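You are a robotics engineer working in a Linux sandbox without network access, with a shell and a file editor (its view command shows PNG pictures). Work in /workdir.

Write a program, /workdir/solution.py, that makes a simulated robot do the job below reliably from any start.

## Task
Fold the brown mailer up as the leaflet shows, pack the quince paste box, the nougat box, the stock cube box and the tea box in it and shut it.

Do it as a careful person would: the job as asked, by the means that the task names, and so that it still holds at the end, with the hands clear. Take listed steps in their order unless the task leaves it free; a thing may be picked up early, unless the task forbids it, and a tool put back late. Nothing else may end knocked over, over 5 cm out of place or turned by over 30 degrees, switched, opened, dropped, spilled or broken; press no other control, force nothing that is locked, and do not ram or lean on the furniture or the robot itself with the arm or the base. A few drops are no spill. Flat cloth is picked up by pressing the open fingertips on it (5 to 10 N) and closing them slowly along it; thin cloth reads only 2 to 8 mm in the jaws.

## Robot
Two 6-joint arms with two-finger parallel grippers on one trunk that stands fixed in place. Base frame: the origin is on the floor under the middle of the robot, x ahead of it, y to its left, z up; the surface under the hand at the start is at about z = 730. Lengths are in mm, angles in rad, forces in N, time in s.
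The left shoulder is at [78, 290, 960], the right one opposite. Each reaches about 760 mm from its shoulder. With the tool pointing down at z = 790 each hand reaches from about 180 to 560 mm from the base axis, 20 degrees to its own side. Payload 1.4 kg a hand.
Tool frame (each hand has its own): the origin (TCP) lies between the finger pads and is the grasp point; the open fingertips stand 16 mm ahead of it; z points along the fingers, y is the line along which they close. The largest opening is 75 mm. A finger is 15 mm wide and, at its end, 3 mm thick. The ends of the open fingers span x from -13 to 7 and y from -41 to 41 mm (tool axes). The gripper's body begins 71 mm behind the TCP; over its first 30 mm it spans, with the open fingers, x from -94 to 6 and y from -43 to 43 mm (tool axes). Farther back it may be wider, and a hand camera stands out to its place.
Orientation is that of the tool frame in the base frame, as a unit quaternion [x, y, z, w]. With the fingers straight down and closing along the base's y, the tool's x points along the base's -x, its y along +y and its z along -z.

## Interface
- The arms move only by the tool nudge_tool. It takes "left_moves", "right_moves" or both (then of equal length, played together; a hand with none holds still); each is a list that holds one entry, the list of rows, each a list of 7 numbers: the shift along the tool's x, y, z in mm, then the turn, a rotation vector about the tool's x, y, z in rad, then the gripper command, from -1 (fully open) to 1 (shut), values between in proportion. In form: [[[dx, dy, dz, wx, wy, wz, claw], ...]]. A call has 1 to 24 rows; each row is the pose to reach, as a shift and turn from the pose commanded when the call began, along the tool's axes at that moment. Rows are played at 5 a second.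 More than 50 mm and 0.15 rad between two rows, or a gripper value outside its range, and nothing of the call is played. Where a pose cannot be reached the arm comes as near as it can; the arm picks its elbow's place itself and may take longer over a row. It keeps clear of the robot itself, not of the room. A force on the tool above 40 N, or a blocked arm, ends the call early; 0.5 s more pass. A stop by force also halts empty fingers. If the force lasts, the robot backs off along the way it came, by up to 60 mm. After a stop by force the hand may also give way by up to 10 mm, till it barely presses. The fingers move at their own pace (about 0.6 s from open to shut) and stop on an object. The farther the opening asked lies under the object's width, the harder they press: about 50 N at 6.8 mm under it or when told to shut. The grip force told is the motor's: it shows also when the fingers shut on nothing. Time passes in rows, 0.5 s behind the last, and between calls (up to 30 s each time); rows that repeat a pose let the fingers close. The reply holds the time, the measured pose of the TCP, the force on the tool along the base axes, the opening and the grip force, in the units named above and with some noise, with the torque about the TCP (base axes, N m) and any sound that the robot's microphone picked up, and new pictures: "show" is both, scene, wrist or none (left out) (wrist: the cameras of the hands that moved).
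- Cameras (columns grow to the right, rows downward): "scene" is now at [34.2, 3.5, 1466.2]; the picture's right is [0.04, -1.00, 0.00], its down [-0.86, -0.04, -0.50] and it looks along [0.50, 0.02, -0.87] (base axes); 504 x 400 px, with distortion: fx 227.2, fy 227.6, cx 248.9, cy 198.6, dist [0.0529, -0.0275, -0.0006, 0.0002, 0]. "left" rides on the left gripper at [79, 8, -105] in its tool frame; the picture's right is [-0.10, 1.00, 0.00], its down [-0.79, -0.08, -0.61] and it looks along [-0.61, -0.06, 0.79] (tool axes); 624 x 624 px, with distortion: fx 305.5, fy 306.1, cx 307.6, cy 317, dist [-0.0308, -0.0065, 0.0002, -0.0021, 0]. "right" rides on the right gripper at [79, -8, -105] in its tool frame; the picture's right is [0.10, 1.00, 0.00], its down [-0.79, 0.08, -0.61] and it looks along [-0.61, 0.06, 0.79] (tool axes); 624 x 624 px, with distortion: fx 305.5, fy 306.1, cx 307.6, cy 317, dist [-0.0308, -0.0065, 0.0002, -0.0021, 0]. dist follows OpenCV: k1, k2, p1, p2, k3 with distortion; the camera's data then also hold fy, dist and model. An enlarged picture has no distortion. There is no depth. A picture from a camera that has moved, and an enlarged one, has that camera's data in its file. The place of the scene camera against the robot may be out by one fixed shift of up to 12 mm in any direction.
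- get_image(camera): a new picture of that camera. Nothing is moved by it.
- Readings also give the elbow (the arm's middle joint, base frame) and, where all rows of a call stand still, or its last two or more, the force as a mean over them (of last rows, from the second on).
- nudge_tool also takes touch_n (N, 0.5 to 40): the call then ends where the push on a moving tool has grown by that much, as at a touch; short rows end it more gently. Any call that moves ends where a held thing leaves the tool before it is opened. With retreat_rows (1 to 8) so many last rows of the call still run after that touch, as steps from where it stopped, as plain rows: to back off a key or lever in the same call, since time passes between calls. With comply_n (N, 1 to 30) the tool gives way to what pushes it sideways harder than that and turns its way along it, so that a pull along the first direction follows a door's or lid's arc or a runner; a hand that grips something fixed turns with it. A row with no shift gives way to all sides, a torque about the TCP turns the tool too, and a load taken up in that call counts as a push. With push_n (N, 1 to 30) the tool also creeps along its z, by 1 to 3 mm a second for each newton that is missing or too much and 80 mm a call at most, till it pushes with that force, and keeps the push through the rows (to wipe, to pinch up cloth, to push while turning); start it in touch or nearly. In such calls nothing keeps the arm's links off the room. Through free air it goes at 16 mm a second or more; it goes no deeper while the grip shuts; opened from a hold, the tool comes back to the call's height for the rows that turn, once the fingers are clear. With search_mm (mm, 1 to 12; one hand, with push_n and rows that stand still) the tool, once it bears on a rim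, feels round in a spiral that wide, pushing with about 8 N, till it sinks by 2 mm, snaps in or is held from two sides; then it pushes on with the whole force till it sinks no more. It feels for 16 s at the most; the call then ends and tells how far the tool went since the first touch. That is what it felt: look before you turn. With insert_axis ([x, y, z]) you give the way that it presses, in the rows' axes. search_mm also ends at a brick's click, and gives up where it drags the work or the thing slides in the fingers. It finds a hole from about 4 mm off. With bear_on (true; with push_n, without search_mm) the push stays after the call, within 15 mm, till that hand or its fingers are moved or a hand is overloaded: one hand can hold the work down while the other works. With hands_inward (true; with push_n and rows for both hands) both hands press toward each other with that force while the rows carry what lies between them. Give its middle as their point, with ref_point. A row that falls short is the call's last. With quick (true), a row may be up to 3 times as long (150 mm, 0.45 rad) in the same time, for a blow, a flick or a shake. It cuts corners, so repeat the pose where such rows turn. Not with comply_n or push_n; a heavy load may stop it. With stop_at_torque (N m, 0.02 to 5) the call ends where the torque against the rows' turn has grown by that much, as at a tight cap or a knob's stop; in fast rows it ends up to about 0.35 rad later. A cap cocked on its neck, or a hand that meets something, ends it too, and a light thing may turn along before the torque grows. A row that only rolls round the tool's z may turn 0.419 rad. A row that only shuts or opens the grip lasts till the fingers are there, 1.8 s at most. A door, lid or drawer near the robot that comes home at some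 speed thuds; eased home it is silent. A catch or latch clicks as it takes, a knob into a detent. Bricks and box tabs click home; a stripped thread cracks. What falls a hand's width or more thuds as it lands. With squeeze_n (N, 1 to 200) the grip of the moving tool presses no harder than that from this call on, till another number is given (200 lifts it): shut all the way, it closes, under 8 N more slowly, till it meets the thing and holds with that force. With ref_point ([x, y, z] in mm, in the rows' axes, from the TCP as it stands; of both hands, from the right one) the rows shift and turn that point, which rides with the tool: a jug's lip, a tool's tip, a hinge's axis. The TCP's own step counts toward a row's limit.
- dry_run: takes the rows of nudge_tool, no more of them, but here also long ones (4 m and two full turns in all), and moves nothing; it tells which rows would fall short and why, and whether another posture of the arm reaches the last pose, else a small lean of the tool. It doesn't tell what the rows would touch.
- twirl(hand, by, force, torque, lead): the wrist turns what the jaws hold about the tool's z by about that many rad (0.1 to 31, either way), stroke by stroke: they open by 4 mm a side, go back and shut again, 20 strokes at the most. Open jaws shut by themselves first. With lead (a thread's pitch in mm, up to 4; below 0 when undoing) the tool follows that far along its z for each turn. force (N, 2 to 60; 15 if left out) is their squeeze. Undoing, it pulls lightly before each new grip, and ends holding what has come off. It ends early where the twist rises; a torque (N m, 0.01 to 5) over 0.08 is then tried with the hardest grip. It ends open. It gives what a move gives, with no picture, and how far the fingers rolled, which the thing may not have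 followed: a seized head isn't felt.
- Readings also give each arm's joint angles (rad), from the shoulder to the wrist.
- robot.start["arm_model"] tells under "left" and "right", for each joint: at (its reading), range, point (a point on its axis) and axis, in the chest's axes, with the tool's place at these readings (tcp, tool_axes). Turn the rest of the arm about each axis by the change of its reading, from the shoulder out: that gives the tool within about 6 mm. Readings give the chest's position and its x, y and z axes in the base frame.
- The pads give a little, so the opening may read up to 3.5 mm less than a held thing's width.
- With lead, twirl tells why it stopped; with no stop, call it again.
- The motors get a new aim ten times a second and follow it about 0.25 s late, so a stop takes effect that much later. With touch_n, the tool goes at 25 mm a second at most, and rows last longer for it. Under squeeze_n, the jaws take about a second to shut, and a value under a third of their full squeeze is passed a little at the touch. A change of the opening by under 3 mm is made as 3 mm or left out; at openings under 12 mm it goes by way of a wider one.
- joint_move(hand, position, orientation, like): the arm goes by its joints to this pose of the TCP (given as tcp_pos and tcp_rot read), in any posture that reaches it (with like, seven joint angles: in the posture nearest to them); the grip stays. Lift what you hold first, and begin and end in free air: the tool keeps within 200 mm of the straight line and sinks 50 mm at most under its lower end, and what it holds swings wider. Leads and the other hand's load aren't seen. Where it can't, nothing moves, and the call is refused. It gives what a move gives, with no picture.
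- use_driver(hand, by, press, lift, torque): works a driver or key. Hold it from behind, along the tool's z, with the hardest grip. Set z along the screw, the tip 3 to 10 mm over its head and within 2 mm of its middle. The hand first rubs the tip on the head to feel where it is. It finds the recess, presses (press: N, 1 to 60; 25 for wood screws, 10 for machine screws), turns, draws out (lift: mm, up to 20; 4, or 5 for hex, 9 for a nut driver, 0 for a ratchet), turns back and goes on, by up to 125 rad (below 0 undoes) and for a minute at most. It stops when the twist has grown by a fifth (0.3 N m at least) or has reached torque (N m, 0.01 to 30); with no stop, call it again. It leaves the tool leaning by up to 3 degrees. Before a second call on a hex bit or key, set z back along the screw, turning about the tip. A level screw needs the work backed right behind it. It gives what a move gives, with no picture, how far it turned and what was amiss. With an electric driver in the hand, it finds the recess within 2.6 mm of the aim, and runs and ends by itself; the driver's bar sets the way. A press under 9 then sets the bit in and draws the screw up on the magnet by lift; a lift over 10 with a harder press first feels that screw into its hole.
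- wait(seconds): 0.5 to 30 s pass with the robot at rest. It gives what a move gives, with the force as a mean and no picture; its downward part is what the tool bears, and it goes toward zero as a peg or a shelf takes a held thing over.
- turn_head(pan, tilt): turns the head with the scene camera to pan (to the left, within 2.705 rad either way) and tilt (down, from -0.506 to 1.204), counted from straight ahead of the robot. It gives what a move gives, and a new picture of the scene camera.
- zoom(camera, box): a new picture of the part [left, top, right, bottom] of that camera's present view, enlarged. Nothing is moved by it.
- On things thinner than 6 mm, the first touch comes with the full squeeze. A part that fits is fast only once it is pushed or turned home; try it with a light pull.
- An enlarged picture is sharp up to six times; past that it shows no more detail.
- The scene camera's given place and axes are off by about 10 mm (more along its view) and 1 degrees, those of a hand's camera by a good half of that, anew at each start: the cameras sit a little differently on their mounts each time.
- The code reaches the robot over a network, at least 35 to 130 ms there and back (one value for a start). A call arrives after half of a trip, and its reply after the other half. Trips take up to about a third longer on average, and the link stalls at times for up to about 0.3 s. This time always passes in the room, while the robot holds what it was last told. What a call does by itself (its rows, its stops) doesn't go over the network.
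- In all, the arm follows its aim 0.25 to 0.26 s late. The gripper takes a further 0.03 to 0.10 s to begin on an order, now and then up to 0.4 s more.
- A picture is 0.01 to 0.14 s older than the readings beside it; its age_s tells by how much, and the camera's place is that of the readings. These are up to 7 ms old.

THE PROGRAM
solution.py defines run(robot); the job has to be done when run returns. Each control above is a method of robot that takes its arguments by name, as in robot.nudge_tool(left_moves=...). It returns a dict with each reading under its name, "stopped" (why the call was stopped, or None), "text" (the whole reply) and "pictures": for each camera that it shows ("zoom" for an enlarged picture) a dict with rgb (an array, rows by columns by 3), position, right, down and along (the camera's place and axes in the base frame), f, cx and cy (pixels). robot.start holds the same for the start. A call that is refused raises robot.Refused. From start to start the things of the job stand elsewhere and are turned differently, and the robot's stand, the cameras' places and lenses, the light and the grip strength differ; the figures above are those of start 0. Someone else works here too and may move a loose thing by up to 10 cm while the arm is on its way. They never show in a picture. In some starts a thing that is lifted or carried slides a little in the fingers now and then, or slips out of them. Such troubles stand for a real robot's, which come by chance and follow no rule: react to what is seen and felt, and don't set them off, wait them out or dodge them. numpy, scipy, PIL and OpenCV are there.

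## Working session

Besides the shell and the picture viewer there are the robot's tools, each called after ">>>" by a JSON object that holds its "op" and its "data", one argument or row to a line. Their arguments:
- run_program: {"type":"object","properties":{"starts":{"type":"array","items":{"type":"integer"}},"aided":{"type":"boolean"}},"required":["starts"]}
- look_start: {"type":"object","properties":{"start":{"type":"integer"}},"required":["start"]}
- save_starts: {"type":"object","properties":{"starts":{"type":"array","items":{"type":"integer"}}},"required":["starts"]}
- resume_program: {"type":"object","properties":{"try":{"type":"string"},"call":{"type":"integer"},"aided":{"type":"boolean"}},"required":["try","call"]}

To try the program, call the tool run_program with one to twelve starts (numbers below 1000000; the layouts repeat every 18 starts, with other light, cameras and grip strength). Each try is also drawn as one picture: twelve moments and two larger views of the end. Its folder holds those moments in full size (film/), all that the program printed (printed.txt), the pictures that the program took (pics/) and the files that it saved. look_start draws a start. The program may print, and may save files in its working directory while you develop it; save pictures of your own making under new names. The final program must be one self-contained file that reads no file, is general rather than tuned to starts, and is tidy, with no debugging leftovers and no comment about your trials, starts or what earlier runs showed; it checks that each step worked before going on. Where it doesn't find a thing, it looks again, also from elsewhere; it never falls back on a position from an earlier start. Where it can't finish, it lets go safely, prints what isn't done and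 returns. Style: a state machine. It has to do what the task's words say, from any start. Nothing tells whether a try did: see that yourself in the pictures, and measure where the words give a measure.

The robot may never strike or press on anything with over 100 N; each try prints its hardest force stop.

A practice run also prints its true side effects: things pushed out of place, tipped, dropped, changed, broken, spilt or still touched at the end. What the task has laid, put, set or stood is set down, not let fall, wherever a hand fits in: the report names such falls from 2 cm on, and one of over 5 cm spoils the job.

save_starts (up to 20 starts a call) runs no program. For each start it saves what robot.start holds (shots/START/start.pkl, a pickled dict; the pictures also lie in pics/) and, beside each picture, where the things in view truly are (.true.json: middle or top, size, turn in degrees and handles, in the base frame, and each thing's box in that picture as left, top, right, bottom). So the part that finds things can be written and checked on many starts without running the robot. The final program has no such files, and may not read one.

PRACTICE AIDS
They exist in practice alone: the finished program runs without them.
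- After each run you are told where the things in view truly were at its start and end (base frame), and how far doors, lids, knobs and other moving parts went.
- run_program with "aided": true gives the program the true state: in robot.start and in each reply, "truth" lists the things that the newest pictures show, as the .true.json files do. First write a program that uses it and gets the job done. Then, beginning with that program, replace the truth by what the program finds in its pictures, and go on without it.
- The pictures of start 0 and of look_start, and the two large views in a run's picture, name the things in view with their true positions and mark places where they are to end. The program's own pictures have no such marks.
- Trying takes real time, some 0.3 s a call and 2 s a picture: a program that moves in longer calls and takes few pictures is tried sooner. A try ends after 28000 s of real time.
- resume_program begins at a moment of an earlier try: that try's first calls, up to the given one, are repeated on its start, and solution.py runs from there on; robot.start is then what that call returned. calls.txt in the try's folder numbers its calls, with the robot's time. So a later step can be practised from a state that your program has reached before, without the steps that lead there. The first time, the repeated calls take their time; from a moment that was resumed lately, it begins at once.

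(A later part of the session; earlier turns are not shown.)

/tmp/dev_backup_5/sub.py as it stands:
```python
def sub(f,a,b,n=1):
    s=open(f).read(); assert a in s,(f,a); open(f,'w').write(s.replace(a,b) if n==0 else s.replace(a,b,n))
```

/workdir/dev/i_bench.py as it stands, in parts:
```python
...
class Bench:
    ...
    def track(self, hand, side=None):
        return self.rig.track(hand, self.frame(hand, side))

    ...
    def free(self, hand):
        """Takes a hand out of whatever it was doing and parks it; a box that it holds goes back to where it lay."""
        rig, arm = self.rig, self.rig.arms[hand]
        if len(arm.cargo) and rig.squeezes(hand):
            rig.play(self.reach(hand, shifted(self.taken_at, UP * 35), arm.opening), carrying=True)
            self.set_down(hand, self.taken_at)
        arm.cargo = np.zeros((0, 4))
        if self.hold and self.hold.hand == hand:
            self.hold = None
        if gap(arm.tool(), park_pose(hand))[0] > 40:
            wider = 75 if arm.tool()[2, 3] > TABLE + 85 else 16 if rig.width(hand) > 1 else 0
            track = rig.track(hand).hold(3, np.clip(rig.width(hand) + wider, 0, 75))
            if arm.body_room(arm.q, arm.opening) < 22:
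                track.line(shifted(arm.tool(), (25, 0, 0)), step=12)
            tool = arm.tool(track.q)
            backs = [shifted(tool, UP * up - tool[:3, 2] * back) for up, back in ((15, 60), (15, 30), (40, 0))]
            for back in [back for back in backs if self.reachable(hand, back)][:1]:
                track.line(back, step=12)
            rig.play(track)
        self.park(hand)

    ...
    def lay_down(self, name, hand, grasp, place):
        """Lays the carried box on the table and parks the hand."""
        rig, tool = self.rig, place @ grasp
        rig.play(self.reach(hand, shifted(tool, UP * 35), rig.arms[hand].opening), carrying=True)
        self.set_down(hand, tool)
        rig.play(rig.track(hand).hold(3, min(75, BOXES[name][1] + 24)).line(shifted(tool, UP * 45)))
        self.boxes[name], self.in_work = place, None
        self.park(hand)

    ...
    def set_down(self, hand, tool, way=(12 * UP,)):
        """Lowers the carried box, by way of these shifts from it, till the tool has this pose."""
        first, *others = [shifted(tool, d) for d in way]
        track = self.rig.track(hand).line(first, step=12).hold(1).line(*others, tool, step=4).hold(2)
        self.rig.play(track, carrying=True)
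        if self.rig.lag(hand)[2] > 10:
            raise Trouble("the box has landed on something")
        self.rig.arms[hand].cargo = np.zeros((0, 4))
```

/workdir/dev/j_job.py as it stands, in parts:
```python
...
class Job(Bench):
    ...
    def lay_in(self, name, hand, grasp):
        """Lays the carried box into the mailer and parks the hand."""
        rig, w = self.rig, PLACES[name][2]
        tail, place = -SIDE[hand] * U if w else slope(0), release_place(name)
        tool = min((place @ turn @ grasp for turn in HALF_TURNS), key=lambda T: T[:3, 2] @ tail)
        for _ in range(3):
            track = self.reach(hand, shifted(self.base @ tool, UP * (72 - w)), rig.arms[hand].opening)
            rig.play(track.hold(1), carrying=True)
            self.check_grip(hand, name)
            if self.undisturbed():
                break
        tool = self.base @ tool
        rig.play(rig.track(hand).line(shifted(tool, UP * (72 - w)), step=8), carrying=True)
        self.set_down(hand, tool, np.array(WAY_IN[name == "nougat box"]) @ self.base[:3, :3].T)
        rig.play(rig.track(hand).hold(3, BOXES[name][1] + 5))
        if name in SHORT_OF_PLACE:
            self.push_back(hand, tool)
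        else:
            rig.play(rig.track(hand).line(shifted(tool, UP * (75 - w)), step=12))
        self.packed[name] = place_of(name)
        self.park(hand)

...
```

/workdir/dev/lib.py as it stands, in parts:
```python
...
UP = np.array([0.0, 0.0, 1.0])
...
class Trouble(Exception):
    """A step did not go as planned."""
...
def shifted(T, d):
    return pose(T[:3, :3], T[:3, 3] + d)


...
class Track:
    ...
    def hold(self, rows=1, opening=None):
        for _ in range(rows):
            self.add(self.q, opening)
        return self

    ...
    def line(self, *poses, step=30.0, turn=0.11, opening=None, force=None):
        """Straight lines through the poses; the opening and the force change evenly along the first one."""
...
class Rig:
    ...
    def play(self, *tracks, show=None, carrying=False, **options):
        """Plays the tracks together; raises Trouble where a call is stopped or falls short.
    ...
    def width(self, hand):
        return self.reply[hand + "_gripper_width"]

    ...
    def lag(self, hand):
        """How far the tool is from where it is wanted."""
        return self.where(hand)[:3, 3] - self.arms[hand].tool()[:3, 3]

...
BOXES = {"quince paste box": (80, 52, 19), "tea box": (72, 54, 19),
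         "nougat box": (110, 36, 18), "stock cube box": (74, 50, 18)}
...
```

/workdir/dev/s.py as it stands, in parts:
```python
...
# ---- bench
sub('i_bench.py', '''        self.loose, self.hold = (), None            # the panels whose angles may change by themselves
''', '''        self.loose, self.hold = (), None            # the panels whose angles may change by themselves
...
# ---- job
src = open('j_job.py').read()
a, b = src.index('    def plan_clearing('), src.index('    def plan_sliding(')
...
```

View /tmp/m.png

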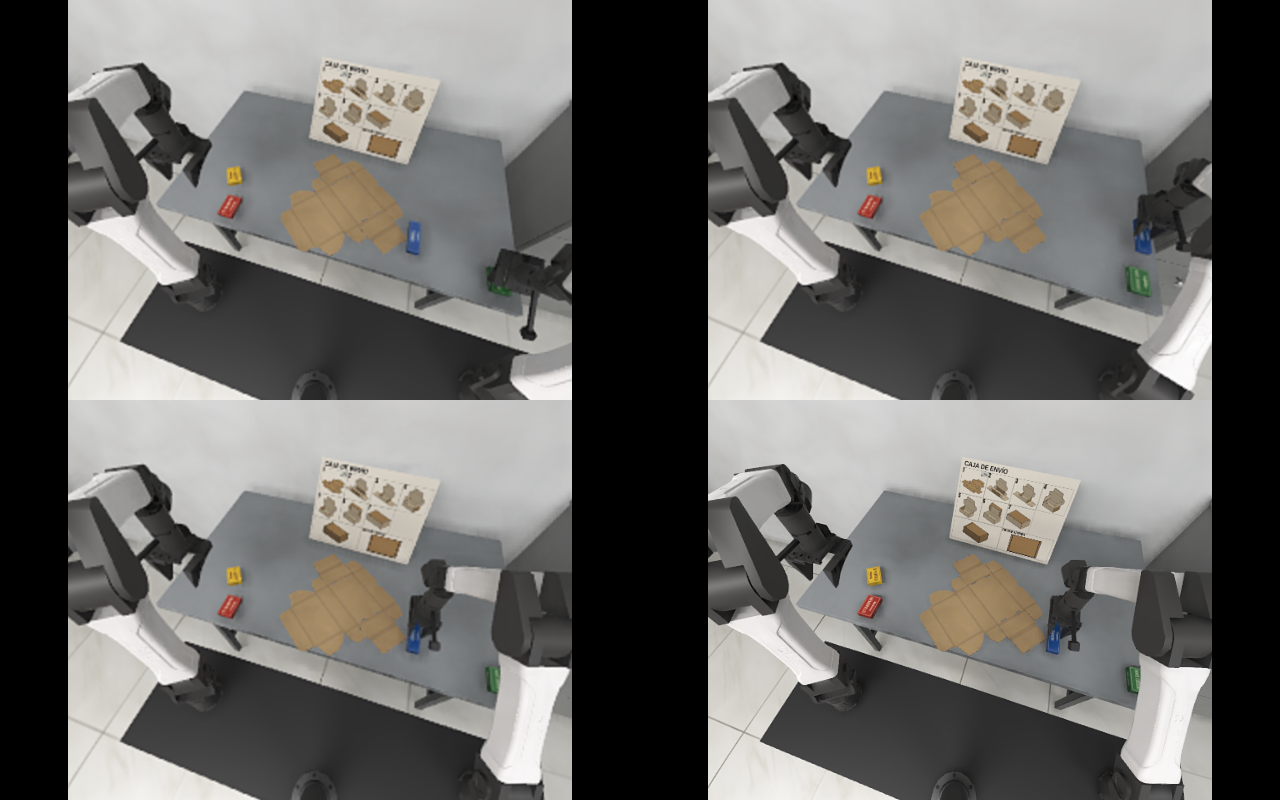

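```bash
cd /workdir/dev; cat res.sh; cat ex2.sh; cat z_dev.py; cat > /workdir/solution.py <<'E'
import numpy as np
from PIL import Image
def run(robot):
    r = robot.start
    print(r["right_tcp_pos"], r["right_tcp_rot"], r["right_gripper_width"])
    z = robot.zoom(camera="scene", box=[400, 170, 504, 290])
    Image.fromarray(z["pictures"]["zoom"]["rgb"]).save("z.png")
    for t in z["truth"]:
        if "nougat" in str(t): print(t)
    g = robot.get_image(camera="right")
    Image.fromarray(g["pictures"]["right"]["rgb"]).save("r.png")
E
```

```text
# res.sh RUN CALL 'python settings'
f=$(ls /workdir/runs/$1*/ck$(printf %04d $2)_*.pkl | tail -1)
echo "RESUME='$f'; $3" > /tmp/set.py; sh /workdir/dev/build.sh z_dev.py /tmp/set.py; echo $f
# ex2.sh RUN CKCALL 'settings' 'after'
f=$(ls /workdir/runs/$1/ck$(printf %04d $2)_*.pkl | tail -1)
echo "RESUME='$f'; $3" > /tmp/set.py; echo "$4" > /tmp/set2.py; sh /workdir/dev/build.sh z_dev.py /tmp/set.py /tmp/x.py /tmp/set2.py; echo $f


# ================================================================ development harness
import pickle, time, os, traceback
from PIL import Image
np.set_printoptions(precision=1, suppress=True, linewidth=190)
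SHORT = {'front wall':'front','back wall':'back','lid':'lid','tuck flap':'tuck'}
for _h in SIDE:
    SHORT.update({_h+' outer wall':_h+' outer',_h+' wall top':_h+' top',_h+' inner wall':_h+' inner',_h+' lid wing':_h+' wing',_h+' front ear':_h+' front ear',_h+' back ear':_h+' back ear'})
def abbr(n): return n.replace('left ','L').replace('right ','R').replace('front ear','fe').replace('back ear','be')
LOG = open('log.txt', 'w')
def note(*a): print(*a, file=LOG, flush=True)
class Counted:
    def __init__(s, robot, n=0):
        s.r = robot; s.n = n; s.start = robot.start; s.Refused = robot.Refused; s.last = robot.start; s.time = 0; s.pics = []
    def __getattr__(s, name):
        f = getattr(s.r, name)
        def g(**k):
            s.n += 1
            r = f(**k); s.time = r.get('time', s.time)
            if r.get('truth') and r.get('pictures'): s.last = r
            ex = [l for l in r['text'].split('\n') if not l.startswith(('left_','right_','time','chest','head','left joints','right joints','stops so far')) and l.strip() and name!='dry_run']
            if ex and name not in ('zoom','get_image'): note('   <%d>'%s.n, ' | '.join(ex)[:300])
            return r
        return g
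def truth(reply):
    th = {t['name']: t for t in reply.get('truth', [])}
    return th, {SHORT[n[13:]]: t['now'] for n, t in th.items() if 'now' in t and n[13:] in SHORT}
def say(rig, tag=''):
    th, ang = truth(rig.robot.last); m = th.get('brown mailer', {})
    note(f'[{rig.robot.n}] {tag}', m.get('centre'), m.get('yaw'), m.get('tilt'), ' '.join(f'{abbr(n)}={a:.{DIG[0]}f}' for n, a in sorted(ang.items()) if abs(a) > 1.2))
def sketch(view, im, base=None, ang={}, col=(0,255,255)):
    for n, T in panel_poses(base, ang).items():
        P = np.array(PANELS[n][3], float); P = np.c_[P, np.zeros(len(P))]
        cv2.polylines(im, [np.round(view.project(carry(T, P)) * 8).astype('i4')], True, col, 1, cv2.LINE_AA, 3)
def keep(rig, im, tag):
    im = (255 * (im / 255.) ** .75).astype('u1'); im = cv2.resize(im, (int(400*im.shape[1]/im.shape[0]),400), interpolation=cv2.INTER_AREA)
    cv2.putText(im, f'{rig.robot.n} {tag}', (4, 16), 0, .55, (255, 255, 0), 2); Image.fromarray(im).save(f'k{rig.robot.n:04d}_{tag.split()[0]}.jpg', quality=90)
def checkpoint(job, state):
    r = job.rig.robot; job.rig.robot = None; rep = job.rig.reply
    job.rig.reply = {k: v for k, v in rep.items() if k != 'pictures'}
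    st = dict(job=dict(job.__dict__, rig=None, table=job.table and job.table.__dict__, hold=job.hold and tuple(job.hold)), rig=dict(job.rig.__dict__, arms=None), arms={h: dict(a.__dict__) for h, a in job.rig.arms.items()}, n=r.n, state=state)
    pickle.dump(st, open(f'ck{r.n:04d}_{state}.pkl', 'wb')); job.rig.robot = r; job.rig.reply = rep
def restore(robot, path):
    st = pickle.load(open(path, 'rb'))
    def mk(c, d): o = c.__new__(c); o.__dict__.update(d); return o
    job = Job.__new__(Job); job.rig = mk(Rig, st['rig']); job.rig.arms = {h: mk(Arm, d) for h, d in st['arms'].items()}
    rig = job.rig; job.__dict__.update(st['job']); job.rig = rig
    job.table = job.table and mk(Table, job.table); job.hold = job.hold and Hold(*job.hold)
    for k, v in dict(failures=Counter(), missed=Counter(), failed=None, taken_at=None, lid_rest=0, slides=0, in_work=None, draws=0).items(): job.__dict__.setdefault(k, v)
    job.rig.robot = Counted(robot, st['n']); return job, st['state']
STATE = ['']; DIG = [0]
def wrap_method(cls, name, after):
    f = getattr(cls, name)
    def g(self, *a, **k):
        r = f(self, *a, **k); after(self, r, *a, **k); return r
    setattr(cls, name, g)
def after_look(rig, v, *a):
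    rig.robot.view = v; pickle.dump(dict(lens=v.lens, png=cv2.imencode('.png', v.rgb)[1], camera=v.camera, balls=v.balls), open(f'v{rig.robot.n:04d}.pkl', 'wb'))
wrap_method(Rig, 'hand_view', after_look)
wrap_method(Rig, 'look', after_look)
def after_locate(job, d, *loose):
    v = job.rig.robot.view; im = v.rgb.copy(); sketch(v, im, job.base, job.angles); keep(job.rig, im, STATE[0] + ' locate')
    say(job.rig, f'  locate {job.base[:2, 3]} turn {turn_of(job.base):.1f} d={d:.1f} share={SHARE[0]:.2f} ' + ' '.join(f'{k}={job.angles[k]:.0f}' for k in loose) + ' | true')
wrap_method(Bench, 'locate', after_locate)
_agreement = agreement
def agreement(view, base, angles):
    r = _agreement(view, base, angles); note(f'      agree {r:.3f}', base[:2, 3], ' '.join(f'{abbr(n)}={a:.0f}' for n, a in angles.items() if 'ear' not in n and 'wing' not in n)); return r
SHARE = [0]; _fit_mailer = fit_mailer
def fit_mailer(*a, **k):
    r = _fit_mailer(*a, **k); SHARE[0] = r[2]; return r
_fit_box = fit_box
def fit_box(view, name, near):
    r = _fit_box(view, name, near); t = truth(RIG[0].robot.last)[0].get(name, {})
    note(f'[{RIG[0].robot.n}]   fit_box', name, None if r is None else (r[:3, 3], round(math.degrees(yaw_of(r)), 1)), '| true', t.get('centre'), t.get('yaw'), t.get('tilt'))
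    if 'dist' in view.lens or r is None:
        im = view.rgb.copy()
        if r is not None:
            L, W, H = BOXES[name]; cv2.polylines(im, [view.project(carry(r, [(a*L/2, b*W/2, H/2) for a, b in ((1,1),(1,-1),(-1,-1),(-1,1))])).round().astype('i4')], True, (0,255,255), 1)
        keep(RIG[0], im, STATE[0] + ' box')
    return r
_calibrate = calibrate
def calibrate(arm, views):
    r = _calibrate(arm, views); note('   calibrate', arm.hand, len(views), r); return r
def after_play(rig, reply, *tracks, **k):
    moving = {t.arm.hand: len(t.rows) for t in tracks if t.rows}
    B = JOB[0].base[:3, :3] if JOB[0].base is not None else np.eye(3)
    note(f'[{rig.robot.n}]  ', [f for f in traceback.extract_stack() if f.name not in ('g', 'after_play', 'fine')][-1].name, ' '.join(f"{h[0]}:{moving.get(h, 0)} w={rig.width(h):.1f}/{reply[h + '_finger_force']:.0f} lag={(rig.lag(h) @ B).round().astype(int)} F={(np.array(reply[h + '_contact_force']) @ B).round().astype(int)}" for h in SIDE if h in moving or rig.arms[h].force.any()))
    if STATE[0] in WATCH:
        job = JOB[0]; v = rig.look(corners(job.base, job.angles), 40); keep(rig, v.rgb, STATE[0] + ' watch'); say(rig, '  watch')
wrap_method(Rig, 'play', after_play)
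_play = Rig.play
def fine(rig, *tracks, **k):
    n = FINE.get(STATE[0]); tracks = [t for t in tracks if t.rows]
    if not n: return _play(rig, *tracks, **k)
    for i in range(0, max(len(t.rows) for t in tracks), n):
        parts = [Track(t.arm) for t in tracks]
        for p, t in zip(parts, tracks): p.rows = t.rows[i:i + n] or t.rows[-1:]
        r = _play(rig, *parts, **k)
    return r
Rig.play = fine; FINE = {}
RIG = [None]; JOB = [None]; RESUME = None; STOP = None; WATCH = ()
def enter(job, state):
    STATE[0] = state; checkpoint(job, state); note(f'== {state} call {job.rig.robot.n} t={job.rig.robot.time:.0f} cpu={time.process_time():.0f}')
    if state == STOP: raise KeyboardInterrupt
for _s in STATES:
    def _mk(_s=_s, f=getattr(Job, _s)):
        def g(self):
            enter(self, _s)
            try: return f(self)
            except Exception as e:
                where = ','.join(f'{fr.name}:{fr.lineno}' for fr in traceback.extract_tb(e.__traceback__)[1:] if fr.name != 'g')
                note('!!', _s, repr(e), where); print('!!', self.rig.robot.n, _s, str(e)[:110], where[-60:])
                if self.base is not None:
                    v = self.rig.look(corners(self.base, self.angles), 80); keep(self.rig, v.rgb, _s + ' FAIL'); say(self.rig, 'FAIL')
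                raise
        return g
    setattr(Job, _s, _mk())
def run(robot):
    if RESUME: job, state = restore(robot, RESUME)
    else: job, state = Job(Counted(robot)), 'survey'
    RIG[0], JOB[0] = job.rig, job
    try: work(job, state)
    except KeyboardInterrupt: pass
    v = job.rig.look(corners(job.base, job.angles), 60); keep(job.rig, v.rgb, 'end'); say(job.rig, 'END'); note('time', job.rig.robot.time)
```

>>> {"op": "resume_program", "data": {
  "try": "182_start228",
  "call": 70,
  "aided": true
}}

```text
start 228: the program ran to its end; ended at 133 s after 2 calls; force stops 0; side effects: ob nougat is still touched; picture: runs/183_start228/film.png
truly, at the start (base frame, mm): brown mailer middle [519.0, 24.0, 732.0], turned 49.0 degrees; quince paste box middle [614.0, 389.0, 739.0], turned 148.0 degrees; brown mailer inside top [516.0, 26.0, 733.0], turned 49.0 degrees; nougat box middle [420.0, -191.0, 739.0], turned -179.0 degrees; stock cube box middle [472.0, 487.0, 739.0], turned 33.0 degrees; tea box middle [624.0, -183.0, 739.0], turned -166.0 degrees; brown mailer left back ear middle [378.0, -12.0, 732.0], turned to 0.0 degrees (shut 90.0, open 0.0); brown mailer tuck flap middle [332.0, 187.0, 731.0], turned to 0.0 degrees (shut 90.0, open 0.0); brown mailer left lid wing middle [321.0, 54.0, 732.0], turned to 0.0 degrees (shut 90.0, open 0.0); brown mailer left inner wall middle [394.0, -120.0, 732.0], turned to 0.0 degrees (shut 90.0, open 0.0); brown mailer left wall top middle [415.0, -96.0, 732.0], turned to 0.0 degrees (shut 90.0, open 0.0); brown mailer lid middle [392.0, 134.0, 732.0], turned to 0.0 degrees (shut 90.0, open 0.0); brown mailer left outer wall middle [436.0, -72.0, 732.0], turned to 0.0 degrees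 (shut 90.0, open 0.0); brown mailer right lid wing middle [462.0, 216.0, 732.0], turned to 0.0 degrees (shut 90.0, open 0.0); brown mailer back wall middle [455.0, 80.0, 732.0], turned to -0.0 degrees (shut 90.0, open 0.0); brown mailer left front ear middle [504.0, -122.0, 732.0], turned to -0.0 degrees (shut 90.0, open 0.0)
truly, at the end (base frame, mm): brown mailer middle [520.0, 25.0, 732.0], turned 49.0 degrees; quince paste box middle [346.0, 437.0, 739.0], turned -180.0 degrees; brown mailer inside top [517.0, 28.0, 733.0], turned 49.0 degrees; nougat box middle [488.0, -437.0, 774.0], turned -180.0 degrees; stock cube box middle [472.0, 487.0, 739.0], turned 33.0 degrees; tea box middle [355.0, -435.0, 739.0], turned -179.0 degrees; brown mailer left front ear middle [504.0, -120.0, 732.0], turned to -0.0 degrees (shut 90.0, open 0.0); brown mailer left inner wall middle [394.0, -118.0, 732.0], turned to 0.0 degrees (shut 90.0, open 0.0); brown mailer left wall top middle [415.0, -94.0, 732.0], turned to -0.0 degrees (shut 90.0, open 0.0); brown mailer tuck flap middle [333.0, 189.0, 731.0], turned to 0.0 degrees (shut 90.0, open 0.0); brown mailer left outer wall middle [436.0, -70.0, 732.0], turned to 0.0 degrees (shut 90.0, open 0.0); brown mailer right lid wing middle [463.0, 218.0, 732.0], turned to 0.0 degrees (shut 90.0, open 0.0); brown mailer front wall middle [583.0, -30.0, 732.0], turned to 0.0 degrees (shut 90.0, open 0.0); brown mailer lid middle [393.0, 136.0, 732.0], turned to 0.0 degrees (shut 90.0, open 0.0); brown mailer left back ear middle [378.0, -10.0, 732.0], turned to 0.0 degrees (shut 90.0, open 0.0)
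truly, parts that move: brown mailer left back ear turns from 90 (shut) to 0 (open) degrees: 0 at the start, 0 to 0 on the way, 0 at the end; brown mailer tuck flap turns from 90 (shut) to 0 (open) degrees: 0 at the start, 0 to 0 on the way, 0 at the end; brown mailer left lid wing turns from 90 (shut) to 0 (open) degrees: 0 at the start, 0 to 0 on the way, -0 at the end; brown mailer left inner wall turns from 90 (shut) to 0 (open) degrees: 0 at the start, 0 to 0 on the way, 0 at the end; brown mailer left wall top turns from 90 (shut) to 0 (open) degrees: 0 at the start, 0 to 0 on the way, -0 at the end; brown mailer lid turns from 90 (shut) to 0 (open) degrees: 0 at the start, 0 to 0 on the way, 0 at the end; brown mailer left outer wall turns from 90 (shut) to 0 (open) degrees: 0 at the start, 0 to 0 on the way, 0 at the end; brown mailer right lid wing turns from 90 (shut) to 0 (open) degrees: 0 at the start, 0 to 0 on the way, 0 at the end
[486.3, -440.3, 784.7] [0.012, 1.0, 0.006, 0.019] 35.6
{'name': 'nougat box', 'centre': [488.0, -437.0, 774.0], 'size': [110.0, 36.0, 18.0], 'yaw': -180.0, 'tilt': 1, 'foot_top_z': [765.0, 784.0]}
```

>>> {"op": "resume_program", "data": {
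  "try": "182_start228",
  "call": 77,
  "aided": true
}}

```text
start 228: the program ran to its end; ended at 141 s after 2 calls; force stops 0; side effects: ob nougat is still touched; picture: runs/184_start228/film.png
truly, at the start (base frame, mm): brown mailer middle [519.0, 24.0, 732.0], turned 49.0 degrees; quince paste box middle [614.0, 389.0, 739.0], turned 148.0 degrees; brown mailer inside top [516.0, 26.0, 733.0], turned 49.0 degrees; nougat box middle [420.0, -191.0, 739.0], turned -179.0 degrees; stock cube box middle [472.0, 487.0, 739.0], turned 33.0 degrees; tea box middle [624.0, -183.0, 739.0], turned -166.0 degrees; brown mailer left back ear middle [378.0, -12.0, 732.0], turned to 0.0 degrees (shut 90.0, open 0.0); brown mailer tuck flap middle [332.0, 187.0, 731.0], turned to 0.0 degrees (shut 90.0, open 0.0); brown mailer left lid wing middle [321.0, 54.0, 732.0], turned to 0.0 degrees (shut 90.0, open 0.0); brown mailer left inner wall middle [394.0, -120.0, 732.0], turned to 0.0 degrees (shut 90.0, open 0.0); brown mailer left wall top middle [415.0, -96.0, 732.0], turned to 0.0 degrees (shut 90.0, open 0.0); brown mailer lid middle [392.0, 134.0, 732.0], turned to 0.0 degrees (shut 90.0, open 0.0); brown mailer left outer wall middle [436.0, -72.0, 732.0], turned to 0.0 degrees (shut 90.0, open 0.0); brown mailer right lid wing middle [462.0, 216.0, 732.0], turned to 0.0 degrees (shut 90.0, open 0.0); brown mailer back wall middle [455.0, 80.0, 732.0], turned to -0.0 degrees (shut 90.0, open 0.0); brown mailer left front ear middle [504.0, -122.0, 732.0], turned to -0.0 degrees (shut 90.0, open 0.0)
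truly, at the end (base frame, mm): brown mailer middle [520.0, 25.0, 732.0], turned 49.0 degrees; quince paste box middle [346.0, 437.0, 739.0], turned -180.0 degrees; brown mailer inside top [517.0, 28.0, 733.0], turned 49.0 degrees; nougat box middle [420.0, -188.0, 770.0], turned -179.0 degrees; stock cube box middle [472.0, 487.0, 739.0], turned 33.0 degrees; tea box middle [355.0, -435.0, 739.0], turned -179.0 degrees; brown mailer left inner wall middle [394.0, -118.0, 732.0], turned to 0.0 degrees (shut 90.0, open 0.0); brown mailer left wall top middle [415.0, -94.0, 732.0], turned to -0.0 degrees (shut 90.0, open 0.0); brown mailer left front ear middle [504.0, -120.0, 732.0], turned to -0.0 degrees (shut 90.0, open 0.0); brown mailer left outer wall middle [436.0, -70.0, 732.0], turned to 0.0 degrees (shut 90.0, open 0.0); brown mailer left back ear middle [378.0, -10.0, 732.0], turned to 0.0 degrees (shut 90.0, open 0.0); brown mailer front wall middle [583.0, -30.0, 732.0], turned to 0.0 degrees (shut 90.0, open 0.0); brown mailer left lid wing middle [321.0, 56.0, 732.0], turned to -0.0 degrees (shut 90.0, open 0.0); brown mailer back wall middle [455.0, 81.0, 732.0], turned to -0.0 degrees (shut 90.0, open 0.0); brown mailer lid middle [393.0, 136.0, 732.0], turned to 0.0 degrees (shut 90.0, open 0.0); brown mailer right front ear middle [661.0, 61.0, 732.0], turned to 0.0 degrees (shut 90.0, open 0.0)
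truly, parts that move: brown mailer left back ear turns from 90 (shut) to 0 (open) degrees: 0 at the start, 0 to 0 on the way, 0 at the end; brown mailer tuck flap turns from 90 (shut) to 0 (open) degrees: 0 at the start, 0 to 0 on the way, 0 at the end; brown mailer left lid wing turns from 90 (shut) to 0 (open) degrees: 0 at the start, 0 to 0 on the way, -0 at the end; brown mailer left inner wall turns from 90 (shut) to 0 (open) degrees: 0 at the start, 0 to 0 on the way, 0 at the end; brown mailer left wall top turns from 90 (shut) to 0 (open) degrees: 0 at the start, 0 to 0 on the way, -0 at the end; brown mailer lid turns from 90 (shut) to 0 (open) degrees: 0 at the start, 0 to 0 on the way, 0 at the end; brown mailer left outer wall turns from 90 (shut) to 0 (open) degrees: 0 at the start, 0 to 0 on the way, 0 at the end; brown mailer right lid wing turns from 90 (shut) to 0 (open) degrees: 0 at the start, 0 to 0 on the way, 0 at the end
[418.8, -184.9, 780.7] [0.002, 1.0, 0.021, 0.005] 35.6
{'name': 'nougat box', 'centre': [420.0, -188.0, 770.0], 'size': [110.0, 36.0, 18.0], 'yaw': -179.0, 'tilt': 0, 'foot_top_z': [760.0, 779.0]}
```

```bash
cd /workdir/dev; cat > /workdir/solution.py <<'E'
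import numpy as np
def show(robot, r):
    z = robot.zoom(camera="scene", box=[250, 100, 504, 320])
    print(r["right_tcp_pos"], r["right_tcp_rot"], r["right_gripper_width"], r["right_contact_force"], r["right_joint angles"], [t for t in z["truth"] if "nougat" in t["name"]])
def run(robot):
    show(robot, robot.start)
    print(robot.start["text"][:900])
E
grep -n "<7[0-9]>\|<6[5-9]>" ../runs/182_start228/log.txt; sed -n 1,174p b_arm.py
```

```text
# ---------------------------------------------------------------- one arm

JOINTS = [0, 1, 3, 4, 5, 6]
REST = np.array([0, 0, np.pi / 2, 0, np.pi / 2, 0])
BENT = 0.7                                          # with a straighter elbow the force reads false
WRIST = (-44, 0, -166)                              # in the tool's axes
FINGER = [(0, 1, 12, 5), (-6, 3, 0, 10), (-14, 6, -18, 14),  # balls (x, y, z, radius) that stand for a shut finger
          (-10, 12, -45, 17), (-45, 12, -45, 17), (-78, 13, -56, 16)]
LINK_MASS = np.array([0.15, 1.47, 0.98, 0.46, 0.35, 0.75])
LINK_CENTRE = np.array([[10, 0, 21], [20, 0, 173], [150, 0, 359], [325, 0, 411], [350, 0, 365], [430, 0, 361.0]])
FLEX = np.radians([0, 0.08, 0, 0.52, 0.9, 0])       # give of each joint under gravity, per N m
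STIFFNESS = np.array([80, 80, 80, 10, 10, 10.0])    # of the motors, in N m per rad
FRICTION = np.radians([0.18, 0.55, 0.42, 0.32, 0.42, 0.3])   # how far each joint trails its aim
TRIM = np.array([0.02, 0.02, 0.02, 0.06, 0.06, 0.04])        # the most that is added to it for a shortfall


def read_pose(reply, hand):
    return pose(Rotation.from_quat(reply[hand + "_tcp_rot"]).as_matrix(), reply[hand + "_tcp_pos"])


def camera_pose(picture):
    return pose(np.c_[unit(picture["right"]), unit(picture["down"]), unit(picture["along"])], picture["position"])


class Arm:
    """Kinematics of an arm as its motors read it, and as it truly is once calibrated."""

    def __init__(self, hand, start):
        self.hand, self.side = hand, SIDE[hand]
        model = start["arm_model"][hand]
        chest = pose(np.array(start["chest axes"]).T.round(), np.round(start["chest position"]))
        at = np.array(model["at"])[JOINTS]
        self.low, self.high = np.array(model["range"])[JOINTS].T
        self.points = carry(chest, np.array(model["point"])[JOINTS])
        self.axes = np.array([unit(a) for a in np.array(model["axis"])[JOINTS]])
        self.tip = chest @ pose(axes(model["tool_axes"][2], x=np.array(model["tool_axes"][0])), model["tcp"])
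        links = self.links(2 * REST - at)
        self.points = np.array([carry(L, p) for L, p in zip(links, self.points)])
        self.axes = np.array([(L[:3, :3] @ a).round() for L, a in zip(links, self.axes)])
        self.tip = links[-1] @ self.tip
        self.tip[:3, :3] = self.tip[:3, :3].round()
        self.root = pose(None, self.points[0])
        self.mount = inv(self.nominal(at)) @ camera_pose(start["pictures"][hand])
        self.set_errors(np.zeros(22))
        self.q = at                                 # the joints as wanted
        self.aim = read_pose(start, hand)           # the pose last commanded
        self.lead = np.zeros(6)                     # the way each joint last went, -1 to 1
        self.force = np.zeros(6)                    # the force and moment that the fingertips are to exert
        self.trim = np.zeros(6)                     # what is added to the joints' aims for a lasting shortfall
        self.sent = at                              # the joints last aimed at, friction aside
        self.opening = float(np.clip(start[hand + "_gripper_width"], 0, 75))
        self.cargo = np.zeros((0, 4))               # balls for a carried box, in the tool's axes

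    def set_errors(self, x):
        self.errors = np.array(x)
        self.base = self.root @ twist(x[0:6]) @ inv(self.root)
        self.offset = np.r_[0, x[6:10], 0]
        self.flange = twist(x[10:16])
        self.lens = self.mount @ twist(x[16:22])

    def links(self, q):
        T, out = np.eye(4), []
        for point, axis, angle in zip(self.points, self.axes, q - REST):
            T = T @ hinge(point, axis, angle)
            out.append(T)
        return out

    def nominal(self, q):
        return self.links(q)[-1] @ self.tip

    def sag(self, q):
        L = np.array(self.links(q))
        R, t = L[:, :3, :3], L[:, :3, 3]
        centre = np.einsum("nij,nj->ni", R, LINK_CENTRE + self.points[0]) + t
        point, axis = np.einsum("nij,nj->ni", R, self.points) + t, np.einsum("nij,nj->ni", R, self.axes)
        weight = LINK_MASS * 9.81e-3
        lever = np.cumsum((centre * weight[:, None])[::-1], 0)[::-1] - point * np.cumsum(weight[::-1])[::-1, None]
        return FLEX * (axis[:, 1] * lever[:, 0] - axis[:, 0] * lever[:, 1])

    def tool(self, q=None):
        q = self.q if q is None else q
        return self.base @ self.nominal(q + self.offset + self.sag(q)) @ self.flange

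    def jacobian(self, L, at):
        axis = np.einsum("nij,nj->ni", L[:, :3, :3], self.axes)
        point = np.einsum("nij,nj->ni", L[:, :3, :3], self.points) + L[:, :3, 3]
        return np.cross(axis, at - point).T, axis.T

    def strain(self, q, force):
        """How far the joints have to be aimed past q for the fingertips to exert this force (N) and moment (N mm)."""
        if not force.any():
            return np.zeros(6)
        L = np.array(self.links(q))
        return np.vstack(self.jacobian(L, carry(L[-1] @ self.tip, (0, 0, 16)))).T @ force / 1000 / STIFFNESS

    def descend(self, goal, q, steps=40):
        """Joints that bring the nominal chain to the goal, and the miss in mm."""
        scale = np.array([1, 1, 1, 200, 200, 200.0])
        for _ in range(steps):
            L = np.array(self.links(q))
            T = L[-1] @ self.tip
            miss = np.r_[goal[:3, 3] - T[:3, 3], log(goal[:3, :3] @ T[:3, :3].T)] * scale
            if np.abs(miss).max() < 0.02:
                break
            J = np.vstack(self.jacobian(L, T[:3, 3])) * scale[:, None]
            step = np.linalg.solve(J.T @ J + 20 * np.eye(6), J.T @ miss)
            q = np.clip(q + step * min(1, 0.4 / np.abs(step).max()), self.low + 0.03, self.high - 0.03)
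        return q, np.linalg.norm(miss)

    def solve(self, T, q=None):
        """Joint readings at which the tool truly has the pose T, and the miss in mm."""
        goal = inv(self.base) @ T @ inv(self.flange)
        if q is None:
            wrist = carry(goal, WRIST) - self.points[0]
            turn = -self.side * math.atan2(wrist[1], wrist[0])
            q = np.array([turn, 0.6, 1.5, 0.6, 1.57, 0])
            q[5] = min(np.linspace(-1.8, 1.8, 5), key=lambda r: gap(self.nominal(np.r_[q[:5], r]), goal)[1])
        else:
            q = q + self.offset
        bent, miss = self.descend(goal, q)
        q = bent - self.offset - self.sag(bent - self.offset)
        return q, miss + 200 * np.abs(q - np.clip(q, self.low + 0.02, self.high - 0.02)).sum()

    def joints_for(self, T, q=None):
        """Joint readings for the pose T; at a joint's limit, the tool leans by a few degrees to keep its place."""
        def misses(q):
            step = inv(T) @ self.tool(q)
            return np.r_[step[:3, 3], 40 * log(step[:3, :3])]

        q, miss = self.solve(T, q)
        if miss > 1:
            limits = self.low + 0.04 - self.offset.clip(max=0), self.high - 0.04 - self.offset.clip(min=0)
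            q = least_squares(misses, q.clip(*limits), bounds=limits, max_nfev=30).x
            if np.linalg.norm(misses(q)) > 3:
                raise Trouble(f"the {self.hand} hand cannot reach {T[:3, 3].round()}")
        return q

    def balls(self, q, opening):
        """Balls (x, y, z, radius) that stand for the hand, its camera, the wrist and the forearm."""
        L = [self.base @ T for T in self.links(q + self.offset)]
        tool, w = L[5] @ self.tip @ self.flange, opening / 2
        hand = [(x, s * (y + w), z, r) for x, y, z, r in FINGER for s in (1, -1)]
        hand += [(x, y, -76, 20) for x in (-10, -44, -78) for y in (-29, 0, 29)]
        hand += [(-44, 0, z, 33) for z in (-105, -135, -170)] + [(x, 0, -105, 8) for x in (5, 25, 45, 62)]
        hand = np.r_[hand, [(79, 8 * self.side, -105, 18)], self.cargo]
        elbow, wrist, knuckle = carry(L[2], self.points[2]), carry(L[2], self.points[3]), self.points[4]
        rest = [(*carry(L[3], knuckle + UP * h), 38) for h in (0, 28)] + [(*wrist, 48)]
        rest += [(*carry(L[3], knuckle + (-40, 0, -10)), 38)]
        rest += [(*(wrist + (elbow - wrist) * t), 48) for t in (0.25, 0.5, 0.75)]
        return np.r_[np.c_[carry(tool, hand[:, :3]), hand[:, 3]], rest]

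    def body_room(self, q, opening):
        """Clearance from the plate that carries the arms, in truth and as the robot reckons it from its readings."""
        balls = self.balls(q, opening)
        read = carry(self.nominal(q) @ inv(self.tool(q)), balls[:, :3])
        outside = [np.c_[P[:, 0] - 160, np.abs(P[:, 2] - 842) - 12].clip(0) for P in (balls, read)]
        return (np.linalg.norm(outside, axis=2) - balls[:, 3] + [[0], [5]]).min()

    def drift(self):
        """How far the wrist lies from where it is read, in a working posture."""
        q = self.solve(pose(DOWN, (380, 100 * self.side, 800)))[0]
        return carry(self.tool(q), WRIST) - carry(self.nominal(q), WRIST)

    def read_joints(self, reply):
        """The joints in a reply, refined by the more finely given poses of the tool and its camera."""
        q = np.array(reply[self.hand + "_joint angles"])[JOINTS]
        T = self.nominal(q)
        T[:3, 3] = reply[self.hand + "_tcp_pos"]
        picture = reply.get("pictures", {}).get(self.hand)
        if picture:
            T[:3, :3] = camera_pose(picture)[:3, :3] @ self.mount[:3, :3].T
        return self.descend(T, q, 3)[0]
```

>>> {"op": "resume_program", "data": {
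  "try": "182_start228",
  "call": 78,
  "aided": true
}}

```text
start 228: the program ran to its end; ended at 143 s after 1 calls; force stops 0; side effects: ob nougat is still touched; picture: runs/185_start228/film.png
truly, at the start (base frame, mm): brown mailer middle [519.0, 24.0, 732.0], turned 49.0 degrees; quince paste box middle [614.0, 389.0, 739.0], turned 148.0 degrees; brown mailer inside top [516.0, 26.0, 733.0], turned 49.0 degrees; nougat box middle [420.0, -191.0, 739.0], turned -179.0 degrees; stock cube box middle [472.0, 487.0, 739.0], turned 33.0 degrees; tea box middle [624.0, -183.0, 739.0], turned -166.0 degrees; brown mailer left back ear middle [378.0, -12.0, 732.0], turned to 0.0 degrees (shut 90.0, open 0.0); brown mailer tuck flap middle [332.0, 187.0, 731.0], turned to 0.0 degrees (shut 90.0, open 0.0); brown mailer left lid wing middle [321.0, 54.0, 732.0], turned to 0.0 degrees (shut 90.0, open 0.0); brown mailer left inner wall middle [394.0, -120.0, 732.0], turned to 0.0 degrees (shut 90.0, open 0.0); brown mailer left wall top middle [415.0, -96.0, 732.0], turned to 0.0 degrees (shut 90.0, open 0.0); brown mailer lid middle [392.0, 134.0, 732.0], turned to 0.0 degrees (shut 90.0, open 0.0); brown mailer left outer wall middle [436.0, -72.0, 732.0], turned to 0.0 degrees (shut 90.0, open 0.0); brown mailer right lid wing middle [462.0, 216.0, 732.0], turned to 0.0 degrees (shut 90.0, open 0.0); brown mailer back wall middle [455.0, 80.0, 732.0], turned to -0.0 degrees (shut 90.0, open 0.0); brown mailer left front ear middle [504.0, -122.0, 732.0], turned to -0.0 degrees (shut 90.0, open 0.0)
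truly, at the end (base frame, mm): brown mailer middle [520.0, 25.0, 732.0], turned 49.0 degrees; quince paste box middle [346.0, 437.0, 739.0], turned -180.0 degrees; brown mailer inside top [517.0, 28.0, 733.0], turned 49.0 degrees; nougat box middle [421.0, -188.0, 742.0], turned -179.0 degrees; stock cube box middle [472.0, 487.0, 739.0], turned 33.0 degrees; tea box middle [355.0, -435.0, 739.0], turned -179.0 degrees; brown mailer left inner wall middle [394.0, -118.0, 731.0], turned to 0.0 degrees (shut 90.0, open 0.0); brown mailer left wall top middle [415.0, -94.0, 732.0], turned to -0.0 degrees (shut 90.0, open 0.0); brown mailer left front ear middle [504.0, -120.0, 732.0], turned to -0.0 degrees (shut 90.0, open 0.0); brown mailer left outer wall middle [436.0, -70.0, 732.0], turned to -0.0 degrees (shut 90.0, open 0.0); brown mailer left back ear middle [378.0, -10.0, 732.0], turned to 0.0 degrees (shut 90.0, open 0.0); brown mailer front wall middle [583.0, -30.0, 731.0], turned to 0.0 degrees (shut 90.0, open 0.0); brown mailer left lid wing middle [321.0, 56.0, 732.0], turned to -0.0 degrees (shut 90.0, open 0.0); brown mailer back wall middle [455.0, 81.0, 732.0], turned to -0.0 degrees (shut 90.0, open 0.0); brown mailer lid middle [393.0, 136.0, 732.0], turned to 0.0 degrees (shut 90.0, open 0.0); brown mailer right front ear middle [661.0, 61.0, 732.0], turned to 0.0 degrees (shut 90.0, open 0.0)
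truly, parts that move: brown mailer left back ear turns from 90 (shut) to 0 (open) degrees: 0 at the start, 0 to 0 on the way, 0 at the end; brown mailer tuck flap turns from 90 (shut) to 0 (open) degrees: 0 at the start, 0 to 0 on the way, 0 at the end; brown mailer left lid wing turns from 90 (shut) to 0 (open) degrees: 0 at the start, 0 to 0 on the way, -0 at the end; brown mailer left inner wall turns from 90 (shut) to 0 (open) degrees: 0 at the start, 0 to 0 on the way, 0 at the end; brown mailer left wall top turns from 90 (shut) to 0 (open) degrees: 0 at the start, 0 to 0 on the way, -0 at the end; brown mailer lid turns from 90 (shut) to 0 (open) degrees: 0 at the start, 0 to 0 on the way, 0 at the end; brown mailer left outer wall turns from 90 (shut) to 0 (open) degrees: 0 at the start, 0 to 0 on the way, -0 at the end; brown mailer right lid wing turns from 90 (shut) to 0 (open) degrees: 0 at the start, 0 to 0 on the way, 0 at the end
[419.3, -185.7, 751.7] [0.003, 1.0, 0.023, 0.01] 35.6 [-0.4, -0.8, 2.6] [0.26, 0.801, 0.0, 1.651, 0.658, 1.531, 0.267] [{'name': 'nougat box', 'centre': [421.0, -188.0, 742.0], 'size': [110.0, 36.0, 18.0], 'yaw': -179.0, 'tilt': 0, 'foot_top_z': [733.0, 751.0]}]
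time: 143.3
left_tcp_pos: [287.5, 470.5, 958.5]
left_tcp_rot: [-0.03, 0.999, 0.001, -0.013]
left_contact_force: [-0.7, -0.2, -0.8]
left_mean force: [-0.92, -0.24, 0.33]
left_moment: [0.05, 0.01, -0.01]
left_gripper_width: 74.5
left_finger_force: 0.0
left_joint angles: [-0.56, 0.213, 0.0, 1.679, 1.271, 1.585, -0.501]
left_elbow: [123.8, 340.0, 1218.1]
right_tcp_pos: [419.3, -185.7, 751.7]
right_tcp_rot: [0.003, 1.0, 0.023, 0.01]
right_contact_force: [-0.4, -0.8, 2.6]
right_mean force: [-1.09, -0.58, 2.88]
right_moment: [0.01, 0.02, 0.0]
right_gripper_width: 35.6
right_finger_force: 27.7
right_joint angles: [0.26, 0.801, 0.0, 1.651, 0.658, 1.531, 0.267]
right_elbow: [263.0, -246.1, 1144.1]
right joints allow a turn about the tool's z of: [1.745, -2.443]
chest position: [0.1, -0.2, 960.1]
chest axes: [[1.0, 0.0, 0.0], [0.0, 1.0, 0.0], [0.0, 0.0, 1.0]]
head pan, tilt: [0.295, 1.021]
```

```bash
cd /workdir/dev; cat > /tmp/e.py <<'E'
from sub import sub
sub('i_bench.py', '''        self.rig.play(track, carrying=True)
        if self.rig.lag(hand)[2] > 10:
            raise Trouble("the box has landed on something")
        self.rig.arms[hand].cargo = np.zeros((0, 4))''', '''        self.rig.play(track, carrying=True)

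    def releasing(self, hand, opening):
        """A track on which the fingers open and leave what they hold."""
        self.rig.arms[hand].cargo = NOTHING
        return self.rig.track(hand).hold(3, np.clip(opening, 0, 75))''')
sub('i_bench.py', '''        rig.play(rig.track(hand).hold(3, min(75, BOXES[name][1] + 24)).line(shifted(tool, UP * 45)))''',
 '''        rig.play(self.releasing(hand, BOXES[name][1] + 24).line(shifted(tool, UP * 45)))''')
sub('i_bench.py', '''        arm.cargo = np.zeros((0, 4))
''', '''        arm.cargo = NOTHING
''')
sub('i_bench.py', '''            track = rig.track(hand).hold(3, np.clip(rig.width(hand) + wider, 0, 75))''',
 '''            track = self.releasing(hand, rig.width(hand) + wider)''')
sub('j_job.py', '''        rig.play(rig.track(hand).hold(3, BOXES[name][1] + 5))
''', '''        if rig.lag(hand)[2] > 10:
            raise Trouble(f"the {name} has come down too early")
        rig.play(self.releasing(hand, BOXES[name][1] + 5))
''')
sub('b_arm.py', '''        self.cargo = np.zeros((0, 4))               # balls''', '''        self.cargo = NOTHING                        # balls''')
sub('b_arm.py', '''LINK_MASS =''', '''NOTHING = np.zeros((0, 4))
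LINK_MASS =''')
E
PYTHONPATH=. python3 /tmp/e.py; grep -n "== tuck" ../runs/182_start235/log.txt; awk '/== tuck/{f=1} f' ../runs/182_start235/log.txt | grep -v agree | cut -c1-250 | head -70
```

```text
392:== tuck call 352 t=753 cpu=34
== tuck call 352 t=753 cpu=34
[353]   approach r:16 w=40.0/0 lag=[ 0 -2 -1] F=[ 2 -4 -2]
[354]   locate [413.6  -2.9] turn -0.2 d=0.1 share=0.90 lid=1 right wing=92 | true [411.0, -2.0, 731.0] -90.0 0 back=90 Ltop=92 Lwing=90 Rbe=90 Rinner=88 Router=90 Rtop=92 Rwing=91
[355]   tuck r:10 w=2.0/60 lag=[ 1  2 -1] F=[ 0 -2  2]
[357]   tuck r:39 w=40.0/0 lag=[-1  1  1] F=[0 2 1]
== crease call 357 t=771 cpu=34
[358]   approach r:10 w=46.0/0 lag=[ 1 -2  1] F=[ 0 -1  0]
[359]   locate [414.4  -0.6] turn -0.8 d=2.5 share=0.96 lid=-1 right wing=92 | true [412.0, 1.0, 731.0] -91.0 0 back=89 Lbe=90 Ltop=92 Lwing=90 Rbe=90 Rinner=88 Rtop=92 Rwing=91 tuck=44
[361]   crease r:34 w=28.5/1 lag=[-1 25 31] F=[ 3  1 12]
== shut call 361 t=782 cpu=34
[362]   shut r:4 w=31.8/1 lag=[-2 24 35] F=[ 5  1 17]
[363]   shut r:5 w=31.8/1 lag=[-2 16 42] F=[ 7  0 21]
[364]   shut r:5 w=31.5/0 lag=[-3 15 46] F=[10 -2 22]
   <365> stopped in row 5 (right hand): the force on the tool passed its limit at 40 N (the readings are from after the stop); the commanded pose is now the measured one
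[368]   shut r:5 w=32.5/6 lag=[-5 14 26] F=[ 3 -1 16]
[369]   shut r:5 w=32.8/7 lag=[-5 13 29] F=[ 4 -3 18]
[370]   shut r:5 w=33.0/9 lag=[-7 13 30] F=[ 4 -6 16]
[371]   shut r:5 w=34.2/7 lag=[-7 -2  0] F=[-2  0  5]
[372]   shut r:3 w=38.8/3 lag=[-4 -4 -3] F=[-2  2  4]
[373]   shut r:3 w=45.0/3 lag=[-1 -4 -2] F=[-3  3  1]
[375]   press_down r:25 w=55.8/2 lag=[ 4 -8  0] F=[ 1  0 13]
[376]   press_down l:3 w=74.8/0 lag=[ 0 -1  4] F=[0 0 1] r:11 w=55.5/0 lag=[  7 -18  -8] F=[0 0 0]
[377]   park l:1 w=74.8/0 lag=[ 0 -1  4] F=[0 0 0]
[378]   look_from r:7 w=75.0/0 lag=[ 1  2 -2] F=[0 2 1]
[379]   park r:16 w=75.0/0 lag=[0 0 1] F=[2 2 0]
!! shut Trouble('the lid does not stay shut') shut:2320,press_down:2336
[380] FAIL [418.0, -1.0, 731.0] -90.0 0 Lfe=90 Louter=90 Ltop=92 Lwing=90 Rfe=90 Rinner=88 Router=90 Rtop=91 Rwing=91
== recover call 380 t=816 cpu=36
[384]   park l:1 w=74.8/0 lag=[ 1  0 -1] F=[0 0 1]
[385]   park r:1 w=75.0/0 lag=[0 1 0] F=[0 0 0]
[389]   locate [417.7  -2.5] turn -0.4 d=2.6 share=0.70  | true [418.0, -1.0, 731.0] -90.0 0 Lfe=90 Linner=88 Louter=90 Ltop=92 Lwing=90 Rfe=90 Rinner=88 Router=90 Rtop=91 Rwing=91
[390]   look_from r:17 w=75.0/0 lag=[ 1 -2 -3] F=[0 1 1]
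[391]   park r:15 w=75.0/0 lag=[ 1 -1  1] F=[0 2 0]
== catch_lid call 391 t=832 cpu=38
[392]   approach l:17 w=0.0/44 lag=[2 1 4] F=[ 0  0 -1]
[395]   locate [417.5  -2.3] turn -0.4 d=0.3 share=0.69  | true [418.0, -1.0, 731.0] -90.0 0 back=91 Lbe=90 Linner=88 Louter=90 Ltop=92 Lwing=90 lid=53 Rbe=90 Rtop=91 Rwing=91
[396]   catch_lid l:15 w=0.0/43 lag=[-3  5  0] F=[ 1  5 10]
[397]   approach l:0 w=0.0/43 lag=[-3  5  0] F=[ 1  4 11] r:16 w=38.0/0 lag=[ 2  0 -1] F=[ 1 -1  0]
[398]   locate [418.3  -2.5] turn 0.7 d=1.9 share=0.98  | true [416.0, -1.0, 731.0] -89.0 0 back=91 Lbe=90 Lfe=90 Linner=88 Louter=90 Ltop=92 Lwing=90 lid=65 Rbe=90 tuck=-25
[399]   catch_lid l:0 w=0.0/43 lag=[-3  4  0] F=[ 1  3 11] r:23 w=32.8/0 lag=[ 7 16  0] F=[-1  2  0]
== shut call 399 t=850 cpu=39
[400]   shut l:0 w=0.0/43 lag=[-3  4 -1] F=[ 0  3 10] r:4 w=32.5/0 lag=[2 7 5] F=[-2  1 -1]
[401]   shut l:0 w=0.0/43 lag=[-3  4 -1] F=[ 2  3 10] r:5 w=32.5/0 lag=[1 3 3] F=[0 0 2]
[402]   shut l:0 w=0.0/43 lag=[-3  4 -1] F=[ 0  1 10] r:3 w=38.2/0 lag=[-6 -5  0] F=[0 1 3]
[403]   shut l:0 w=0.0/43 lag=[-3  4 -1] F=[-1  2  9] r:3 w=45.0/0 lag=[-5  0  2] F=[-2  1  0]
[405]   press_down l:0 w=0.0/44 lag=[-3  4 -1] F=[ 0 -1  9] r:25 w=55.2/0 lag=[  7 -13   1] F=[ 0  1 12]
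[406]   press_down l:3 w=0.0/44 lag=[1 2 3] F=[ 0 -1  0] r:11 w=55.5/0 lag=[  4 -14  -5] F=[0 0 0]
[407]   free l:9 w=0.0/43 lag=[-1 -1 -4] F=[ 0  0 -2]
[408]   park l:15 w=75.0/0 lag=[-1 -2 -3] F=[-2  2  0]
[409]   look_from r:7 w=75.0/0 lag=[ 3 -1 -1] F=[0 1 0]
[410]   park r:15 w=75.0/0 lag=[-1  0  2] F=[2 2 0]
!! shut Trouble('the lid does not stay shut') shut:2320,press_down:2336
[411] FAIL [387.0, -5.0, 731.0] -86.0 0 Lfe=90 Linner=88 Louter=90 Ltop=92 Lwing=90 Rfe=90 Rinner=88 Router=90 Rtop=91 Rwing=91
== recover call 411 t=877 cpu=40
[415]   park l:1 w=75.0/0 lag=[ 0 -1  0] F=[ 0 -2 -2]
[416]   park r:1 w=75.0/0 lag=[0 0 1] F=[0 0 1]
[420]   locate [387.2  -6.1] turn 3.8 d=2.3 share=0.71  | true [387.0, -5.0, 731.0] -86.0 0 Lfe=90 Linner=88 Louter=90 Ltop=92 Lwing=90 Rfe=90 Rinner=88 Router=90 Rtop=91 Rwing=91
[421]   look_from r:18 w=75.0/0 lag=[0 0 0] F=[ 0 -1  2]
[422]   park r:16 w=75.0/0 lag=[-2 -1 -1] F=[ 0  0 -1]
== catch_lid call 422 t=893 cpu=43
[423]   approach l:16 w=0.0/43 lag=[1 1 2] F=[-1 -1  1]
[426]   locate [386.8  -6.1] turn 3.8 d=0.4 share=0.70  | true [387.0, -5.0, 731.0] -86.0 0 back=91 Lbe=90 Linner=88 Louter=90 Ltop=92 Lwing=90 lid=54 Rbe=90 Rinner=88 Rwing=91
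[427]   catch_lid l:15 w=0.0/44 lag=[-3  4  1] F=[2 3 9]
!! catch_lid Trouble('the right hand cannot reach [324. -16. 909.]') catch_lid:2302,approach:1430,reach:1385,joints_for:251
[428] FAIL [385.0, -5.0, 731.0] -85.0 0 back=91 front=90 Lbe=90 Lfe=90 Linner=88 Louter=90 Ltop=92 Lwing=90 lid=64 Rbe=90
== recover call 428 t=902 cpu=44
[432]   free l:9 w=0.0/43 lag=[-1 -2 -3] F=[ 0  0 -1]
[433]   park l:15 w=74.8/0 lag=[ 0 -4 -1] F=[0 0 0]
[434]   park r:1 w=75.0/0 lag=[-1 -1 -1] F=[-1 -2 -1]
[438]   locate [383.6  -6. ] turn 5.3 d=2.7 share=0.70  | true [384.0, -5.0, 731.0] -84.0 0 Lfe=90 Linner=88 Louter=90 Ltop=92 Lwing=90 Rfe=90 Rinner=88 Router=90 Rtop=91 Rwing=91
```

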